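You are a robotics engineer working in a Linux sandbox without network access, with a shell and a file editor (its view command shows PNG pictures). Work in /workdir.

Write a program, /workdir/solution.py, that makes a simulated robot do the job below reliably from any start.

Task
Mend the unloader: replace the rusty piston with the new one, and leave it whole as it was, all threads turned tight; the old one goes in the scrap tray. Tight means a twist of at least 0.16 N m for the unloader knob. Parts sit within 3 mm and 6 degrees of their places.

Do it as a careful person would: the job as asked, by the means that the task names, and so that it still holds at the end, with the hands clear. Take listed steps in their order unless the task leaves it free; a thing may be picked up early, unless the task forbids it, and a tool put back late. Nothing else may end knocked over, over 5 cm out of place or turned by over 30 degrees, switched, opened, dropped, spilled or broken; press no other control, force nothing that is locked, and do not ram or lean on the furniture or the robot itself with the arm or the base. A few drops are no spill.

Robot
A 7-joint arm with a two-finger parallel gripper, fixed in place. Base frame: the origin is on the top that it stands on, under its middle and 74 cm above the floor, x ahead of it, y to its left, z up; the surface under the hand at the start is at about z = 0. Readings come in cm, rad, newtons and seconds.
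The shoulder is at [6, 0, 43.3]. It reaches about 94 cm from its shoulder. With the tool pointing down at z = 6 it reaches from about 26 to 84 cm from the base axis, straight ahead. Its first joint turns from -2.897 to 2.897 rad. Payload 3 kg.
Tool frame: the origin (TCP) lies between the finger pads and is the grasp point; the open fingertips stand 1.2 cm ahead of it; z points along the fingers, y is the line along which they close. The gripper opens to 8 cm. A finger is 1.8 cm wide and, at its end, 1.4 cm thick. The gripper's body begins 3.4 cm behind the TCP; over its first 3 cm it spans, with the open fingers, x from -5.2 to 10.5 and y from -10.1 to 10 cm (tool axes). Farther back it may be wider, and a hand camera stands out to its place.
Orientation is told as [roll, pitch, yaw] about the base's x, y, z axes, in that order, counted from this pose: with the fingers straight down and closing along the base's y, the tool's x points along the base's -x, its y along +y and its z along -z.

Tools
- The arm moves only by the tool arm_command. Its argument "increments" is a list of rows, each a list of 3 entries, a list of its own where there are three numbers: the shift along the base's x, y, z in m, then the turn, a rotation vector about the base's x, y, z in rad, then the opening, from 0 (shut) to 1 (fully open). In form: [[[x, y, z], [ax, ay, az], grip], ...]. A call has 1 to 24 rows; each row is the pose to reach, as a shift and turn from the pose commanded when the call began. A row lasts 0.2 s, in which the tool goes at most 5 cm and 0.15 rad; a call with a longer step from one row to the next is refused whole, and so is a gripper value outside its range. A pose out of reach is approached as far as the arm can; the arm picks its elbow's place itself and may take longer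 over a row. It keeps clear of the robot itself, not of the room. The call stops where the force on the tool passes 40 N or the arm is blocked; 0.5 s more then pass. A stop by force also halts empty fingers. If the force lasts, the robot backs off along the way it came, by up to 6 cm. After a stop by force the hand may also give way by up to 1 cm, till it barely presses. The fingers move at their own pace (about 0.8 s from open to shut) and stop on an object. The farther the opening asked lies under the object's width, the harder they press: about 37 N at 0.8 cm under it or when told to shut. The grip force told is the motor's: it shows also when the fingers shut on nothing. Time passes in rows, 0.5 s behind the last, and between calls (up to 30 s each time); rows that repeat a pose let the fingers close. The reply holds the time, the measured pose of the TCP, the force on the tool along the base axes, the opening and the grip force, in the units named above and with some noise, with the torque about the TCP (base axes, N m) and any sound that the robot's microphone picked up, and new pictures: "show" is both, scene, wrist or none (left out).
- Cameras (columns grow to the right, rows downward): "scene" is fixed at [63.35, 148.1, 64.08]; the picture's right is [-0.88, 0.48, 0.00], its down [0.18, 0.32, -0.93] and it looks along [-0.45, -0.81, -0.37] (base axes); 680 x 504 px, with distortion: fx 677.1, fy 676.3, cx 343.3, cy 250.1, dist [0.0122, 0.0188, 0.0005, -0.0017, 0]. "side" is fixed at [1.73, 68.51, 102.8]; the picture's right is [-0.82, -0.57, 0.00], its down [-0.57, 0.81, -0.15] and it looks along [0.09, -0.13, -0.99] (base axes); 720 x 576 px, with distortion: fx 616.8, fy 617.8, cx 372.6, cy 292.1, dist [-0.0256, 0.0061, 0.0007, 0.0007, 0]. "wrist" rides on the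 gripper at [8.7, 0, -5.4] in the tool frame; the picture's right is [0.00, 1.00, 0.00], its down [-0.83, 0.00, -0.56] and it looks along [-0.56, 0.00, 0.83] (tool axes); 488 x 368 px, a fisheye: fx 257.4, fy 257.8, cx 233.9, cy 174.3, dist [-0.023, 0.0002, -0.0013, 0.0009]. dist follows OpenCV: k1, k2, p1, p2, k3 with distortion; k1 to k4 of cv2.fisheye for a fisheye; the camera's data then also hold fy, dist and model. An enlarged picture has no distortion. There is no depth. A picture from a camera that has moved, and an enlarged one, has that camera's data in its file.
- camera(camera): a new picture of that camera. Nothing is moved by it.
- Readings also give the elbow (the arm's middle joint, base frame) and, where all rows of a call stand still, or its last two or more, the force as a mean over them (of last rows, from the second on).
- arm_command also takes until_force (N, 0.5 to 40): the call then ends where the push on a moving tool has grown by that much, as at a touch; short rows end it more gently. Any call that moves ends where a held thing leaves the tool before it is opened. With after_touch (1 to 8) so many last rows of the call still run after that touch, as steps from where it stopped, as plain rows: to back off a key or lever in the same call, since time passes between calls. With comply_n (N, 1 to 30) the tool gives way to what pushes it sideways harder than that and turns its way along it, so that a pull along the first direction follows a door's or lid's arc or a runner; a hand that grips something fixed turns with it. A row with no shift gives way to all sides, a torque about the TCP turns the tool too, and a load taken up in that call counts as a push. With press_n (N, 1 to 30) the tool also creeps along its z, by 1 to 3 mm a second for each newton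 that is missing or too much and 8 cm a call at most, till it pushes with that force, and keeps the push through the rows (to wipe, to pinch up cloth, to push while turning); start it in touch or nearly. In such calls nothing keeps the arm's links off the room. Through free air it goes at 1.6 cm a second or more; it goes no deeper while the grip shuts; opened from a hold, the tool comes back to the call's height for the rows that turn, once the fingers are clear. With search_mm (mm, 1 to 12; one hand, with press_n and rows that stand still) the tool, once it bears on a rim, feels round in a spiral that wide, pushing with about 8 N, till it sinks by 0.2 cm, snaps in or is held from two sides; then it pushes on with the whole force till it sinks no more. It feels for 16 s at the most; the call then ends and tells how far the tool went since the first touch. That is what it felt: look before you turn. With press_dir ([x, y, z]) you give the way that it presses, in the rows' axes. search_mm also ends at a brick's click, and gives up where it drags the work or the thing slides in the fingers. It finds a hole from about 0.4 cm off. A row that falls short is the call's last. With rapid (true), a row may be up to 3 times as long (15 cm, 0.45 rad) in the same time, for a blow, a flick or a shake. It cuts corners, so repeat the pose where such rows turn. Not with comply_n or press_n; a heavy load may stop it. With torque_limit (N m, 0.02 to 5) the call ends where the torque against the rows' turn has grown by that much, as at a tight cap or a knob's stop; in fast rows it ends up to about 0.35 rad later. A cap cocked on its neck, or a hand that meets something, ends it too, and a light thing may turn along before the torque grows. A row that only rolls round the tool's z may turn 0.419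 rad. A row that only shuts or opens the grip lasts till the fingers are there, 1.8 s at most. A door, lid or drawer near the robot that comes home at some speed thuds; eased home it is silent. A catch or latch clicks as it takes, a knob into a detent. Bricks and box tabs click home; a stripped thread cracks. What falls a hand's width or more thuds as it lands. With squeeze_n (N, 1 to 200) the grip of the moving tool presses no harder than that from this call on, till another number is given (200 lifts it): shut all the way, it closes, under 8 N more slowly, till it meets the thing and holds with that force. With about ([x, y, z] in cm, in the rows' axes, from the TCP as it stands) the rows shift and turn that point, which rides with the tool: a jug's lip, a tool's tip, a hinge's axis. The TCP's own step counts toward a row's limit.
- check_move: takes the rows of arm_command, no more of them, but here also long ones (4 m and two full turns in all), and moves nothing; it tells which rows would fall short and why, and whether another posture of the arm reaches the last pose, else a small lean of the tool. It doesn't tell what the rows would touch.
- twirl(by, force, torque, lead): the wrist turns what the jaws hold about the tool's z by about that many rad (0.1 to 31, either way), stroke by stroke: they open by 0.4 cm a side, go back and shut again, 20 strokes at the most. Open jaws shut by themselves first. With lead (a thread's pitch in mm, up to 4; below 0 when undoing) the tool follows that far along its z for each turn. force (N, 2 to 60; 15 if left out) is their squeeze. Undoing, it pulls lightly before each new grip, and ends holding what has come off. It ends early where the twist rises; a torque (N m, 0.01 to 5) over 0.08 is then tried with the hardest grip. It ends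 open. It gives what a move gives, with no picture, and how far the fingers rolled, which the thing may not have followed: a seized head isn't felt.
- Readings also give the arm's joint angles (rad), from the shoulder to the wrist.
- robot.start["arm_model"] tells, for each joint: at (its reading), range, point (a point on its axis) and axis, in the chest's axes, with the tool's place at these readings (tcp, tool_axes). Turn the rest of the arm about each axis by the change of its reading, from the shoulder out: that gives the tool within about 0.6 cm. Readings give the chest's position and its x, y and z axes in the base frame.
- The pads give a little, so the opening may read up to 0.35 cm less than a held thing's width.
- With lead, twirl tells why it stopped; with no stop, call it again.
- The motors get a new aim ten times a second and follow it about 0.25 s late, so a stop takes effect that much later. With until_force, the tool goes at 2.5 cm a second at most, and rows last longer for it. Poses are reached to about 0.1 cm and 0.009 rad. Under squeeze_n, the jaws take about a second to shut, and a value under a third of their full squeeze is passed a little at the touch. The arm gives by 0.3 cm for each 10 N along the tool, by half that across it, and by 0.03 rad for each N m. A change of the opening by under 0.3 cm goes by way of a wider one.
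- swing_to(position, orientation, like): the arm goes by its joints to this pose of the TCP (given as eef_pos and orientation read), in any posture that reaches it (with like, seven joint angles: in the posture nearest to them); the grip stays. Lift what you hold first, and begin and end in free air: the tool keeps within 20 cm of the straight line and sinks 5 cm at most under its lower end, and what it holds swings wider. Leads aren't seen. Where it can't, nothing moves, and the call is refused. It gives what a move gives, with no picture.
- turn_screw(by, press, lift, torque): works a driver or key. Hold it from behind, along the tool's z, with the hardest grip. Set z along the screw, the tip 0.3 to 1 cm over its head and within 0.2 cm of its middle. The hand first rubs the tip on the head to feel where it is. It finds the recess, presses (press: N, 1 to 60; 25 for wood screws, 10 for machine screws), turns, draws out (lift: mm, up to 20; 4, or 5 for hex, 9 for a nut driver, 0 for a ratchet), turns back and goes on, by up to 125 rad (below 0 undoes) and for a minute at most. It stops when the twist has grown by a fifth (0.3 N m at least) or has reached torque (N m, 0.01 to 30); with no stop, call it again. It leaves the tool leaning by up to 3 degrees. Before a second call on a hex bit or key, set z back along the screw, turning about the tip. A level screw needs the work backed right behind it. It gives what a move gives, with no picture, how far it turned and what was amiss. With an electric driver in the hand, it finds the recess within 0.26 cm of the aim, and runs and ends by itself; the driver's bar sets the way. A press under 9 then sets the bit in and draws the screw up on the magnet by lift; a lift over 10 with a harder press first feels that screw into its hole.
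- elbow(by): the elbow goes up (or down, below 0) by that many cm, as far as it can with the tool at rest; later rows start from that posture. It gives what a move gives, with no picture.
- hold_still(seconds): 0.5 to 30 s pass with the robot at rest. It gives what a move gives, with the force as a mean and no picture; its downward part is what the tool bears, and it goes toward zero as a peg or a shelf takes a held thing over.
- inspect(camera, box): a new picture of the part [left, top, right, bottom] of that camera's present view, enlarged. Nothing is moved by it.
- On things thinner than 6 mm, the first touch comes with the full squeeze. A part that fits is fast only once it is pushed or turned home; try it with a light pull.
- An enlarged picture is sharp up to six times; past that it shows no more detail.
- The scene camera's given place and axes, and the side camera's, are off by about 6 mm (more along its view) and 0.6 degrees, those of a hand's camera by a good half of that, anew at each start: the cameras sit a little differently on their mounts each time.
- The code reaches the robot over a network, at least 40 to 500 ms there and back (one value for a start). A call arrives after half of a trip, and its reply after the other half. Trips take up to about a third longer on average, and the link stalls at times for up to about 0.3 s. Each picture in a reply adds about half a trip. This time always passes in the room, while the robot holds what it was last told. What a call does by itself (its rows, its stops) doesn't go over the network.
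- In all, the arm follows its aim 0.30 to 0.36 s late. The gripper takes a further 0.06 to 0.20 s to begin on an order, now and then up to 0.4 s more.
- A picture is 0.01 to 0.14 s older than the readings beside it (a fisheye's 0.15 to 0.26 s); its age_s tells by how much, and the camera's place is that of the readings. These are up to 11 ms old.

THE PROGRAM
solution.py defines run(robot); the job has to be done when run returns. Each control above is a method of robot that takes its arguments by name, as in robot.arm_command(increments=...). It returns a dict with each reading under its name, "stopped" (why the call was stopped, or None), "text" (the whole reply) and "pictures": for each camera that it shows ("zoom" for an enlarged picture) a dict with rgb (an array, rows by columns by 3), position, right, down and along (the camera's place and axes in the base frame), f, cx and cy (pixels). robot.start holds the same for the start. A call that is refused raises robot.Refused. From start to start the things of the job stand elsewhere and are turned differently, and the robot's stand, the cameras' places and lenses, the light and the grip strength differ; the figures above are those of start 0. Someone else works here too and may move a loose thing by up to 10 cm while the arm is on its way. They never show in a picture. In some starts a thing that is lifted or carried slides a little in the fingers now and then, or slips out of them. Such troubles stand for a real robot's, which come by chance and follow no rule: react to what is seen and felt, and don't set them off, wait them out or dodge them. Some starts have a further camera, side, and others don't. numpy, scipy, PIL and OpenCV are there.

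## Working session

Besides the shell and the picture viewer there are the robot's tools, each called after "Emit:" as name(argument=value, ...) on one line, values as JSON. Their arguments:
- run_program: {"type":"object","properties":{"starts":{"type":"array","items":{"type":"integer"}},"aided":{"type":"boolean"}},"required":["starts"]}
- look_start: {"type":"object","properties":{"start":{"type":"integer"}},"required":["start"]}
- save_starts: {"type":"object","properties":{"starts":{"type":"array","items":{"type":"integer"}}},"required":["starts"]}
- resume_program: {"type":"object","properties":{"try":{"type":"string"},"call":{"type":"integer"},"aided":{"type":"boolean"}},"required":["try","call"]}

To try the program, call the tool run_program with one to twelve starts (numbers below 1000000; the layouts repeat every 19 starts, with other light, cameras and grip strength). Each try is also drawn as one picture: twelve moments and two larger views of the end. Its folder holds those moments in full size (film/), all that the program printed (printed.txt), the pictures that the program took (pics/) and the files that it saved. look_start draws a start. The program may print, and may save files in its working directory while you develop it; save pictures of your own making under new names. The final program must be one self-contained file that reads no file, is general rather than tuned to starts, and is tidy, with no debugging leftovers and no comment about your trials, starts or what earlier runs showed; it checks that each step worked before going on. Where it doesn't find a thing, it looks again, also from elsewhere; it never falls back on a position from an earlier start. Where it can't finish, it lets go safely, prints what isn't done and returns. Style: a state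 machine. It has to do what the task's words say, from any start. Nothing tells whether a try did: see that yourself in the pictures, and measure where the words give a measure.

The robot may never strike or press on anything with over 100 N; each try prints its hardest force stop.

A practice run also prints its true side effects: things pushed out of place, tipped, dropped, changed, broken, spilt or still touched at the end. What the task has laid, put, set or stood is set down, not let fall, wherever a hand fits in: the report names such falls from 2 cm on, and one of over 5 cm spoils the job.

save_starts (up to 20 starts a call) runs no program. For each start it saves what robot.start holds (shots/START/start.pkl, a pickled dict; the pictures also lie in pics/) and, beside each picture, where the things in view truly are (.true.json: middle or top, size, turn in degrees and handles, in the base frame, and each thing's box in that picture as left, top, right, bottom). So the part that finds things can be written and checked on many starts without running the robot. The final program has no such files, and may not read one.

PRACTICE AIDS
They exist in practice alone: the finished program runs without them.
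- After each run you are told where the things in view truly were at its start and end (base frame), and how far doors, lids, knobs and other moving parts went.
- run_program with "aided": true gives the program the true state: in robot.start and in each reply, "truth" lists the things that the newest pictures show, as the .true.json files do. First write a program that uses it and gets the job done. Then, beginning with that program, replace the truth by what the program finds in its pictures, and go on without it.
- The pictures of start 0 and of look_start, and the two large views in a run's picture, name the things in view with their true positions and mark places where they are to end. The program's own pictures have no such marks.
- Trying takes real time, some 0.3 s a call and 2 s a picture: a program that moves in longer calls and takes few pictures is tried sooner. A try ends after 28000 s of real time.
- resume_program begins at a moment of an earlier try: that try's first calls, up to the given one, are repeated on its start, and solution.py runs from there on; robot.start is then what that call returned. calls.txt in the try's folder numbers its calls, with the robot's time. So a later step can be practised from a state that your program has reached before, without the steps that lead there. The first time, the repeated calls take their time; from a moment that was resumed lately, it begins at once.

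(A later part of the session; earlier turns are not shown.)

Emit:
run_program(starts=[21,22,23,24,26,27,28,29,30,31,32,33], aided=true)

```text
start 21: the program ran to its end; ended at 283 s after 187 calls; force stops 0; side effects: none; picture: runs/012_start21/film.png
truly, at the start (base frame, cm): new piston middle [23.1, -55.1, 2.5], turned 62.0 degrees; unloader knob middle [16.0, -45.0, 9.7], turned 90.0 degrees; scrap top [14.0, -28.5, 0.4], turned 87.0 degrees; scrap tray middle [14.0, -28.5, 1.6], turned 87.0 degrees
truly, at the end (base frame, cm): new piston middle [16.0, -45.0, 7.9], turned 29.0 degrees; unloader knob middle [16.0, -45.0, 10.3], turned 114.0 degrees; rusty piston middle [15.1, -30.8, 2.9], turned 90.0 degrees; scrap top [14.0, -28.5, 0.4], turned 87.0 degrees; scrap tray middle [14.0, -28.5, 1.6], turned 87.0 degrees; unloader leaflet middle [-8.4, -44.5, 13.3], turned 78.0 degrees; manifold nut middle [17.5, -71.4, 1.0], turned -70.0 degrees; manifold nut middle [11.2, -71.2, 1.0], turned -45.0 degrees; seal housing middle [17.5, -77.1, 0.6], turned -85.0 degrees; water seal middle [11.2, -76.7, 0.5], turned -85.0 degrees; pump manifold middle [2.5, -81.0, 2.6], turned 93.0 degrees; water seal middle [11.2, -82.5, 0.5], turned -42.0 degrees; seal housing middle [17.5, -82.9, 0.6], turned -42.0 degrees
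stroke 7 142.8 [0.23, 0.05, -0.09] [0.8, 0.1, 0.1] [-0.01, -0.04, -0.02] [-0.07 -0.05 -0.08] -149.0 [ 15.9 -45.   10.4] -23.3 -1.623
      T new piston [16.0, -45.0, 7.9] 0 [5.4, 10.4] 29.0
      T unloader spring [16.0, -44.9, 10.6] 0 [9.2, 12.0] 59.0
  HELD gripped unloader knob [ 0.27 -0.04 -1.35] tilt 0 w 4.07 t 267.6
  HELD lift unloader knob [ 0.35  0.02 -1.34] tilt 0 w 4.07 t 270.8
  HELD carried unloader knob [ 0.22 -0.15 -1.42] tilt 0 w 4.07 t 273.4
  HELD in unloader knob [ 0.27 -0.18 -1.32] tilt 0 w 4.07 t 279.6
      T unloader knob [16.0, -45.0, 10.3] 0 [7.4, 13.2] 114.0

start 22: the program ran to its end; ended at 270 s after 185 calls; force stops 0; side effects: none; picture: runs/012_start22/film.png
truly, at the start (base frame, cm): new piston middle [4.0, -61.3, 2.5], turned 158.0 degrees; unloader knob middle [11.0, -45.0, 9.7], turned 90.0 degrees; scrap top [9.0, -28.5, 0.4], turned 87.0 degrees; unloader leaflet middle [-20.1, -44.9, 13.3], turned 94.0 degrees
truly, at the end (base frame, cm): new piston middle [11.0, -45.0, 7.9], turned 119.0 degrees; unloader knob middle [11.0, -45.0, 10.3], turned 111.0 degrees; rusty piston middle [9.8, -30.9, 2.9], turned 90.0 degrees; scrap top [9.0, -28.5, 0.4], turned 87.0 degrees; scrap tray middle [9.0, -28.5, 1.6], turned 87.0 degrees; manifold nut middle [12.5, -71.4, 1.0], turned -70.0 degrees; manifold nut middle [6.2, -71.2, 1.0], turned -45.0 degrees; unloader leaflet middle [-20.1, -44.9, 13.3], turned 94.0 degrees; seal housing middle [12.5, -77.1, 0.6], turned -85.0 degrees; water seal middle [6.2, -76.7, 0.5], turned -85.0 degrees; pump manifold middle [-2.5, -81.0, 2.6], turned 93.0 degrees; water seal middle [6.2, -82.5, 0.5], turned -42.0 degrees; seal housing middle [12.5, -82.9,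 0.6], turned -42.0 degrees
stroke 7 137.2 [-0.79, 1.87, 0.52] [-1.6, 1.2, 0.7] [0.01, 0.04, 0.0] [ 0.06 -0.06 -0.02] -151.0 [ 11.  -45.1  10.4] -0.8 -2.421
      T new piston [11.0, -45.0, 7.9] 0 [5.4, 10.4] 120.0
MOVED unloader spring [ 24.  -39.9   1.4] [ 21.5 -32.1   1.4]
      T unloader spring [11.0, -44.9, 10.6] 0 [9.2, 12.0] 52.0
      T unloader knob [11.0, -45.0, 10.3] 0 [7.4, 13.2] 111.0

start 23: the program ran to its end; ended at 267 s after 186 calls; force stops 0; side effects: none; picture: runs/012_start23/film.png
truly, at the start (base frame, cm): new piston middle [39.9, 59.7, 2.5], turned -21.0 degrees; unloader knob middle [41.7, 50.2, 9.7], turned -135.0 degrees; scrap top [31.5, 37.1, 0.4], turned -138.0 degrees; unloader leaflet middle [53.9, 28.2, 13.3], turned -127.0 degrees; scrap tray middle [31.5, 37.1, 1.6], turned -138.0 degrees
truly, at the end (base frame, cm): new piston middle [41.7, 50.2, 7.9], turned -56.0 degrees; unloader knob middle [41.7, 50.2, 10.3], turned -110.0 degrees; rusty piston middle [33.3, 39.0, 2.9], turned -135.0 degrees; scrap top [31.5, 37.1, 0.4], turned -138.0 degrees; scrap tray middle [31.5, 37.1, 1.6], turned -138.0 degrees; unloader leaflet middle [53.9, 28.2, 13.3], turned -127.0 degrees; manifold nut middle [59.3, 69.9, 1.0], turned 65.0 degrees; manifold nut middle [63.7, 65.3, 1.0], turned 90.0 degrees; seal housing middle [63.4, 73.9, 0.6], turned 50.0 degrees; water seal middle [67.5, 69.2, 0.5], turned 50.0 degrees; pump manifold middle [76.7, 66.1, 2.6], turned -132.0 degrees; seal housing middle [67.5, 78.1, 0.6], turned 93.0 degrees; water seal middle [71.6, 73.3, 0.5], turned 93.0 degrees
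stroke 7 136.0 [-0.15, 0.06, -0.07] [-1.7, -1.9, -0.7] [-0.04, 0.09, 0.01] [-0.13 -0.08  0.02] -13.0 [41.6 50.2 10.4] -8.1 -2.162
  HELD lift unloader knob [ 0.03 -0.02 -1.52] tilt 3 w 4.07 t 139.5
  HELD carried unloader knob [ 0.05 -0.04 -1.5 ] tilt 3 w 4.07 t 142.5
  HELD put unloader knob [ 0.07 -0.06 -1.5 ] tilt 3 w 4.07 t 146.4
      T new piston [41.7, 50.2, 7.9] 0 [5.4, 10.4] -55.0
MOVED unloader spring [28.9 55.9  1.4] [34.4 62.6  1.4]
  HELD gripped unloader spring [-0.03  0.05 -0.87] tilt 1 w 2.05 t 230.5
  HELD lift unloader spring [-0.05  0.01 -0.84] tilt 0 w 2.05 t 233.5
  HELD carried unloader spring [-0.01  0.07 -0.86] tilt 0 w 2.05 t 235.9
  HELD in unloader spring [-0.06  0.08 -0.86] tilt 0 w 2.05 t 239.9
      T unloader spring [41.7, 50.1, 10.6] 0 [9.2, 12.0] -168.0
      T unloader knob [41.7, 50.2, 10.3] 0 [7.4, 13.2] -110.0

start 24: the program crashed; ended at 132 s after 91 calls; force stops 0; side effects: ul knob is still touched; picture: runs/012_start24/film.png
truly, at the start (base frame, cm): new piston middle [71.5, -13.8, 2.5], turned -49.0 degrees; unloader knob middle [57.3, -20.5, 9.7], turned 135.0 degrees; scrap top [44.2, -10.2, 0.4], turned 132.0 degrees; unloader leaflet middle [39.6, -49.0, 13.3], turned 131.0 degrees; scrap tray middle [44.2, -10.2, 1.6], turned 132.0 degrees
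truly, at the end (base frame, cm): new piston middle [71.5, -13.8, 2.5], turned -49.0 degrees; unloader spring middle [57.3, -20.5, 10.6], turned 135.0 degrees; unloader knob middle [57.4, -20.6, 17.1], turned -104.0 degrees; rusty piston middle [57.3, -20.5, 7.9], turned 135.0 degrees; scrap top [44.2, -10.2, 0.4], turned 132.0 degrees; scrap tray middle [44.2, -10.2, 1.6], turned 132.0 degrees; manifold nut middle [77.0, -38.1, 1.0], turned -25.0 degrees; manifold nut middle [72.4, -42.4, 1.0], turned 0.0 degrees; unloader leaflet middle [39.6, -49.0, 13.3], turned 131.0 degrees; seal housing middle [81.1, -42.1, 0.6], turned -40.0 degrees; water seal middle [76.3, -46.3, 0.5], turned -40.0 degrees; pump manifold middle [73.2, -55.5, 2.6], turned 138.0 degrees; water seal middle [80.4, -50.4, 0.5], turned 3.0 degrees; seal housing middle [85.2, -46.2, 0.6], turned 3.0 degrees
stroke 7 128.4 [-0.14, 0.03, 0.16] [-1.0, 1.1, 0.7] [0.06, 0.03, -0.01] [0.13 0.05 0.07] -104.0 [ 57.4 -20.5  10.5] -5.9 -2.206
Traceback (most recent call last):
  File "solution.py", line 147, in run
    try: job(L)
         ~~~^^^
  File "solution.py", line 195, in job
    KP=spots[0]; SP=[s for s in spots if np.linalg.norm(s-KP)>12][0]
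                    ~~~~~~~~~~~~~~~~~~~~~~~~~~~~~~~~~~~~~~~~~~~~~^^^
IndexError: list index out of range

start 26: the program crashed; ended at 169 s after 91 calls; force stops 0; side effects: ul knob is still touched; picture: runs/012_start26/film.png
truly, at the start (base frame, cm): new piston middle [40.5, 66.7, 2.5], turned 165.0 degrees; unloader knob middle [41.7, 50.2, 9.7], turned -135.0 degrees; scrap top [31.5, 37.1, 0.4], turned -138.0 degrees; scrap tray middle [31.5, 37.1, 1.6], turned -138.0 degrees
truly, at the end (base frame, cm): new piston middle [40.5, 66.7, 2.5], turned 165.0 degrees; unloader spring middle [41.7, 50.2, 10.6], turned -135.0 degrees; unloader knob middle [41.7, 50.2, 16.9], turned -13.0 degrees; rusty piston middle [41.7, 50.2, 7.9], turned -135.0 degrees; scrap top [31.5, 37.1, 0.4], turned -138.0 degrees; scrap tray middle [31.5, 37.1, 1.6], turned -138.0 degrees; manifold nut middle [59.3, 69.9, 1.0], turned 65.0 degrees; manifold nut middle [63.6, 65.3, 1.0], turned 90.0 degrees; unloader leaflet middle [69.3, 29.9, 13.3], turned -121.0 degrees; seal housing middle [63.4, 74.0, 0.6], turned 50.0 degrees; water seal middle [67.5, 69.2, 0.5], turned 50.0 degrees; pump manifold middle [76.7, 66.1, 2.6], turned -132.0 degrees; water seal middle [71.6, 73.3, 0.5], turned 93.0 degrees; seal housing middle [67.5, 78.1, 0.6], turned 93.0 degrees
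stroke 7 164.0 [-0.06, 0.76, -0.12] [1.2, 0.3, 3.0] [0.04, -0.07, 0.01] [-0.09  0.    0.05] -13.0 [41.6 50.2 10.5] -8.1 -2.155
Traceback (most recent call last):
  File "solution.py", line 147, in run
    try: job(L)
         ~~~^^^
  File "solution.py", line 195, in job
    KP=spots[0]; SP=[s for s in spots if np.linalg.norm(s-KP)>12][0]
                    ~~~~~~~~~~~~~~~~~~~~~~~~~~~~~~~~~~~~~~~~~~~~~^^^
IndexError: list index out of range

start 27: the program ran to its end; ended at 222 s after 159 calls; force stops 0; side effects: none; picture: runs/012_start27/film.png
truly, at the start (base frame, cm): new piston middle [75.2, 21.6, 2.5], turned 90.0 degrees; unloader knob middle [60.0, 11.0, 9.7], turned 180.0 degrees; scrap top [43.5, 9.0, 0.4], turned 177.0 degrees; scrap tray middle [43.5, 9.0, 1.6], turned 177.0 degrees; unloader leaflet middle [46.6, -20.8, 13.3], turned -170.0 degrees
truly, at the end (base frame, cm): new piston middle [60.0, 11.0, 7.9], turned 57.0 degrees; unloader spring middle [58.7, 24.9, 1.0], turned 102.0 degrees; unloader knob middle [70.0, 28.0, 2.9], turned -124.0 degrees; rusty piston middle [46.0, 9.5, 2.9], turned -180.0 degrees; scrap top [43.5, 9.0, 0.4], turned 177.0 degrees; scrap tray middle [43.5, 9.0, 1.6], turned 177.0 degrees; manifold nut middle [86.4, 12.5, 1.0], turned 20.0 degrees; manifold nut middle [86.2, 6.2, 1.0], turned 45.0 degrees; seal housing middle [92.1, 12.5, 0.6], turned 5.0 degrees; water seal middle [91.7, 6.2, 0.5], turned 5.0 degrees
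stroke 7 130.3 [-0.88, -0.91, 0.27] [-1.5, 0.3, -0.8] [0.03, 0.09, 0.05] [ 0.03 -0.03 -0.07] -59.0 [60.1 11.  10.4] -3.8 -2.316
      T new piston [60.0, 11.0, 7.9] 0 [5.4, 10.4] 57.0
STOP t: 218.0 | eef_pos: [54.91, 24.03, 15.0] | orientation: [-0.002, 0.002, 1.565] | ft_force: [0.6, 0.3, -0.4] | mean force: [-0.35, -0.18, 0.35] | torque: [0.02, 0.03, 0.0] | grip_width: 0.01 | grip_force: 25.4 | joint angles: [0.353, 0.497, 0.094, 2.218, -0.112, 0.431, -1.028] | elbow: [26.46, 8.15, 66.98] | joints allow a turn about the tool's z of: [3.84, -3.142] | chest position: [-0.0, 0.0, 43.3] | chest axes: [[1.0, 0.0, 0.0], [0.0, 1.0, 0.0], [0.0, 0.0, 1.0]] | heard: thud | stopped in row 11: the held thing left the tool; the commanded pose is now the measured one

start 28: the program ran to its end; ended at 249 s after 181 calls; force stops 0; side effects: none; picture: runs/012_start28/film.png
truly, at the start (base frame, cm): new piston middle [71.0, 21.1, 2.5], turned -148.0 degrees; unloader knob middle [60.0, 11.0, 9.7], turned 180.0 degrees; scrap top [43.5, 9.0, 0.4], turned 177.0 degrees; scrap tray middle [43.5, 9.0, 1.6], turned 177.0 degrees; unloader leaflet middle [50.1, -24.4, 13.3], turned -174.0 degrees
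truly, at the end (base frame, cm): new piston middle [60.0, 11.0, 7.9], turned -180.0 degrees; unloader knob middle [60.0, 11.0, 10.3], turned -158.0 degrees; rusty piston middle [45.9, 9.5, 2.9], turned -180.0 degrees; scrap top [43.5, 9.0, 0.4], turned 177.0 degrees; scrap tray middle [43.5, 9.0, 1.6], turned 177.0 degrees; manifold nut middle [86.4, 12.5, 1.0], turned 20.0 degrees; manifold nut middle [86.2, 6.2, 1.0], turned 45.0 degrees; water seal middle [91.7, 6.2, 0.5], turned 5.0 degrees; seal housing middle [92.1, 12.5, 0.6], turned 5.0 degrees; unloader leaflet middle [50.1, -24.4, 13.3], turned -174.0 degrees; pump manifold middle [96.0, -2.5, 2.6], turned -177.0 degrees; water seal middle [97.5, 6.2, 0.5], turned 48.0 degrees; seal housing middle [97.9, 12.5, 0.6], turned 48.0 degrees
stroke 7 127.3 [0.37, 0.45, 0.15] [-0.6, 0.3, 0.5] [-0.01, 0.01, 0.01] [-0.02 -0.05 -0.05] -61.0 [60.  11.  10.4] -3.8 -2.321
      T new piston [60.0, 11.0, 7.9] 0 [5.4, 10.4] -180.0
      T unloader spring [60.0, 11.0, 10.6] 0 [9.2, 12.0] 147.0
      T unloader knob [60.0, 11.0, 10.3] 0 [7.4, 13.2] -158.0

start 29: the program ran to its end; ended at 230 s after 143 calls; force stops 0; side effects: none; picture: runs/012_start29/film.png
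truly, at the start (base frame, cm): new piston middle [38.7, -22.5, 2.5], turned 93.0 degrees; unloader knob middle [53.7, -16.9, 9.7], turned 135.0 degrees; scrap top [55.4, -31.7, 0.4], turned -61.0 degrees
truly, at the end (base frame, cm): new piston middle [38.7, -22.5, 2.5], turned 93.0 degrees; unloader spring middle [59.4, -4.2, 1.4], turned 135.0 degrees; unloader knob middle [69.8, -14.9, 2.9], turned 179.0 degrees; rusty piston middle [57.7, -33.0, 2.9], turned 135.0 degrees; scrap top [55.4, -31.7, 0.4], turned -61.0 degrees; unloader leaflet middle [28.8, -35.0, 13.3], turned 129.0 degrees; scrap tray middle [55.4, -31.7, 1.6], turned -61.0 degrees; manifold nut middle [68.9, -38.9, 1.0], turned 0.0 degrees; manifold nut middle [73.5, -34.5, 1.0], turned -25.0 degrees; water seal middle [72.8, -42.8, 0.5], turned -40.0 degrees; seal housing middle [77.5, -38.6, 0.6], turned -40.0 degrees; pump manifold middle [69.7, -51.9, 2.6], turned 138.0 degrees
stroke 7 147.7 [1.59, 1.48, 0.02] [0.9, -1.3, -0.4] [-0.06, -0.02, -0.01] [-0.03 -0.03 -0.07] -102.0 [ 53.7 -16.9  10.4] 1.0 -2.559
STOP t: 225.2 | eef_pos: [38.68, -22.59, 5.67] | orientation: [-0.003, -0.002, -2.457] | ft_force: [-0.2, 0.6, 0.6] | torque: [0.0, 0.02, 0.01] | grip_width: 4.02 | grip_force: 0.1 | joint angles: [-1.672, 0.881, 0.771, 2.436, -1.581, 0.571, -3.36] | elbow: [8.81, -28.51, 58.63] | joints allow a turn about the tool's z of: [5.411, -0.175] | the forearm leant on something, up to 16 N | chest position: [0.0, -0.01, 43.3] | chest axes: [[1.0, 0.0, 0.0], [0.0, 1.0, 0.0], [0.0, 0.0, 1.0]] | stops so far: 1 | stopped in row 5: the arm was blocked (forearm on something outside); the commanded pose is now the measured one

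start 30: the program crashed; ended at 138 s after 91 calls; force stops 0; side effects: ul knob is still touched; picture: runs/012_start30/film.png
truly, at the start (base frame, cm): new piston middle [50.1, 34.0, 2.5], turned -75.0 degrees; unloader knob middle [60.0, 21.0, 9.7], turned 180.0 degrees; scrap top [43.5, 19.0, 0.4], turned 177.0 degrees; unloader leaflet middle [57.8, -14.0, 13.3], turned 177.0 degrees; scrap tray middle [43.5, 19.0, 1.6], turned 177.0 degrees
truly, at the end (base frame, cm): new piston middle [50.1, 34.0, 2.5], turned -75.0 degrees; unloader spring middle [60.0, 21.0, 10.6], turned -180.0 degrees; unloader knob middle [60.0, 21.0, 17.1], turned -61.0 degrees; rusty piston middle [60.0, 21.0, 7.9], turned 180.0 degrees; scrap top [43.5, 19.0, 0.4], turned 177.0 degrees; scrap tray middle [43.5, 19.0, 1.6], turned 177.0 degrees; manifold nut middle [86.4, 22.5, 1.0], turned 20.0 degrees; manifold nut middle [86.2, 16.2, 1.0], turned 45.0 degrees; unloader leaflet middle [57.8, -14.0, 13.3], turned 177.0 degrees; seal housing middle [92.1, 22.5, 0.6], turned 5.0 degrees; water seal middle [91.7, 16.2, 0.5], turned 5.0 degrees; pump manifold middle [96.0, 7.5, 2.6], turned -177.0 degrees; water seal middle [97.5, 16.2, 0.5], turned 48.0 degrees; seal housing middle [97.9, 22.5, 0.6], turned 48.0 degrees
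stroke 7 133.9 [-0.37, -0.23, 0.01] [-0.3, 0.0, -0.8] [-0.03, 0.02, 0.01] [ 0.    0.   -0.09] -61.0 [60.  21.  10.4] -6.4 -2.201
Traceback (most recent call last):
  File "solution.py", line 147, in run
    try: job(L)
         ~~~^^^
  File "solution.py", line 195, in job
    KP=spots[0]; SP=[s for s in spots if np.linalg.norm(s-KP)>12][0]
                    ~~~~~~~~~~~~~~~~~~~~~~~~~~~~~~~~~~~~~~~~~~~~~^^^
IndexError: list index out of range

start 31: the program ran to its end; ended at 167 s after 99 calls; force stops 0; side effects: none; picture: runs/012_start31/film.png
truly, at the start (base frame, cm): new piston middle [54.9, 5.6, 2.5], turned 65.0 degrees; unloader knob middle [40.0, 16.0, 9.7], turned 180.0 degrees; scrap top [23.5, 14.0, 0.4], turned 177.0 degrees
truly, at the end (base frame, cm): new piston middle [54.9, 5.6, 2.5], turned 65.0 degrees; unloader spring middle [40.0, 16.0, 10.6], turned -180.0 degrees; unloader knob middle [48.9, 32.7, 2.1], turned -162.0 degrees; rusty piston middle [40.0, 16.0, 7.9], turned 180.0 degrees; scrap top [23.5, 14.0, 0.4], turned 177.0 degrees; manifold nut middle [66.4, 17.5, 1.0], turned 20.0 degrees; manifold nut middle [66.2, 11.2, 1.0], turned 45.0 degrees; seal housing middle [72.1, 17.5, 0.6], turned 5.0 degrees; water seal middle [71.7, 11.2, 0.5], turned 5.0 degrees; seal housing middle [77.9, 17.5, 0.6], turned 48.0 degrees; scrap tray middle [23.5, 14.0, 1.6], turned 177.0 degrees; water seal middle [77.5, 11.2, 0.5], turned 48.0 degrees; seal housing middle [83.7, 17.5, 0.6], turned 17.0 degrees; pump manifold middle [76.0, 2.5, 2.6], turned -177.0 degrees; water seal middle [83.3, 11.2, 0.5], turned 17.0 degrees; unloader leaflet middle [39.5, -11.5, 13.3], turned 172.0 degrees
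stroke 7 150.9 [0.15, 0.37, 0.16] [2.1, 3.0, -0.7] [0.1, -0.08, 0.01] [ 0.07 -0.07 -0.03] -60.0 [40.  16.  10.5] -23.1 -1.513
STOP t: 161.7 | eef_pos: [50.07, 29.19, 18.03] | orientation: [0.0, 0.002, 1.571] | ft_force: [-0.3, 0.4, 0.0] | torque: [-0.02, 0.01, -0.02] | grip_width: 0.0 | grip_force: 9.1 | joint angles: [2.801, -0.623, -2.265, 2.234, -0.833, 0.654, -0.422] | elbow: [29.7, -1.61, 66.08] | joints allow a turn about the tool's z of: [2.443, -3.316] | chest position: [0.01, 0.02, 43.32] | chest axes: [[1.0, 0.0, 0.0], [0.0, 1.0, 0.0], [0.0, 0.0, 1.0]] | stopped in row 1: the held thing left the tool; the commanded pose is now the measured one

start 32: the program ran to its end; ended at 215 s after 137 calls; force stops 0; side effects: pressed on wally- with the arm or base; picture: runs/012_start32/film.png
truly, at the start (base frame, cm): new piston middle [10.7, -53.4, 2.5], turned -109.0 degrees; unloader knob middle [26.0, -50.0, 9.7], turned 90.0 degrees; scrap top [24.0, -33.5, 0.4], turned 87.0 degrees; unloader leaflet middle [-7.1, -56.5, 13.3], turned 100.0 degrees
truly, at the end (base frame, cm): new piston middle [10.7, -53.4, 2.5], turned -109.0 degrees; unloader spring middle [38.9, -45.0, 1.4], turned 90.0 degrees; unloader knob middle [39.0, -60.1, 2.9], turned 135.0 degrees; rusty piston middle [25.4, -35.7, 2.9], turned 90.0 degrees; scrap top [24.0, -33.5, 0.4], turned 87.0 degrees; unloader leaflet middle [-7.1, -56.5, 13.3], turned 100.0 degrees; scrap tray middle [24.0, -33.5, 1.6], turned 87.0 degrees; manifold nut middle [21.2, -76.2, 1.0], turned -45.0 degrees; manifold nut middle [27.5, -76.4, 1.0], turned -70.0 degrees; water seal middle [21.2, -81.7, 0.5], turned -85.0 degrees; seal housing middle [27.5, -82.1, 0.6],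 turned -85.0 degrees; pump manifold middle [12.5, -86.0, 2.6], turned 93.0 degrees; water seal middle [21.2, -87.5, 0.5], turned -42.0 degrees; seal housing middle [27.5, -87.9, 0.6], turned -42.0 degrees; water seal middle [21.2, -93.3, 0.5], turned -73.0 degrees
stroke 7 139.1 [-0.4, 0.27, 0.18] [-0.9, 0.5, -0.5] [0.0, 0.0, -0.01] [-0.01  0.01  0.02] -150.0 [ 26.  -50.   10.5] -5.2 -2.234
STOP t: 210.2 | eef_pos: [14.81, -53.24, 18.94] | orientation: [0.021, -0.035, 3.019] | ft_force: [-0.5, -0.1, -0.9] | torque: [0.03, -0.02, 0.01] | grip_width: 4.0 | grip_force: 0.0 | joint angles: [-2.609, 1.031, 1.244, 2.155, -1.285, 1.052, -3.634] | elbow: [-14.5, -20.86, 56.98] | out of reach, approached as far as the arm can: row 11 (row 11: joint 7 at its end (1 is at the shoulder); short by 0.6 cm and 0.175 rad) | joints allow a turn about the tool's z of: [6.283, 0.0] | the forearm leant on something, up to 458 N | chest position: [-0.01, 0.01, 43.27] | chest axes: [[1.0, 0.0, 0.0], [0.0, 1.0, 0.0], [0.0, 0.0, 1.0]] | hardest press of base, trunk or arm so far: 457 N | stops so far: 1 | stopped in row 11: the arm was blocked (forearm on something outside); the commanded pose is now the measured one

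start 33: the program ran to its end; ended at 257 s after 187 calls; force stops 0; side effects: none; picture: runs/012_start33/film.png
truly, at the start (base frame, cm): new piston middle [61.9, -28.4, 2.5], turned 49.0 degrees; unloader knob middle [46.7, -24.0, 9.7], turned 135.0 degrees; scrap top [33.6, -13.8, 0.4], turned 132.0 degrees; scrap tray middle [33.6, -13.8, 1.6], turned 132.0 degrees; unloader leaflet middle [32.2, -38.3, 13.3], turned 136.0 degrees
truly, at the end (base frame, cm): new piston middle [46.7, -24.0, 7.9], turned 20.0 degrees; unloader knob middle [46.7, -24.0, 10.3], turned 159.0 degrees; rusty piston middle [35.8, -14.8, 2.9], turned 136.0 degrees; scrap top [33.6, -13.8, 0.4], turned 132.0 degrees; unloader leaflet middle [32.2, -38.3, 13.3], turned 136.0 degrees; scrap tray middle [33.6, -13.8, 1.6], turned 132.0 degrees; manifold nut middle [66.4, -41.6, 1.0], turned -25.0 degrees; manifold nut middle [61.8, -45.9, 1.0], turned 0.0 degrees; seal housing middle [70.4, -45.7, 0.6], turned -40.0 degrees; water seal middle [65.7, -49.8, 0.5], turned -40.0 degrees; pump manifold middle [62.6, -59.0, 2.6], turned 138.0 degrees; water seal middle [69.8, -53.9, 0.5], turned 3.0 degrees; seal housing middle [74.5, -49.8, 0.6], turned 3.0 degrees
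stroke 7 131.2 [-0.11, 0.04, 0.11] [-0.8, -0.2, 0.4] [-0.03, -0.01, -0.02] [-0.06  0.06 -0.01] -104.0 [ 46.6 -23.9  10.5] 2.1 -2.644
      T new piston [46.7, -24.0, 7.9] 0 [5.4, 10.4] 19.0
      T unloader spring [46.8, -24.0, 10.6] 0 [9.2, 12.0] 106.0
MOVED unloader knob [ 65.8 -18.9   2.9] [ 71.6 -12.2   2.9]
      T unloader knob [46.7, -24.0, 10.3] 0 [7.4, 13.2] 159.0
```

```bash
cd /workdir; du -sh runs
```

```text
422M	runs
```

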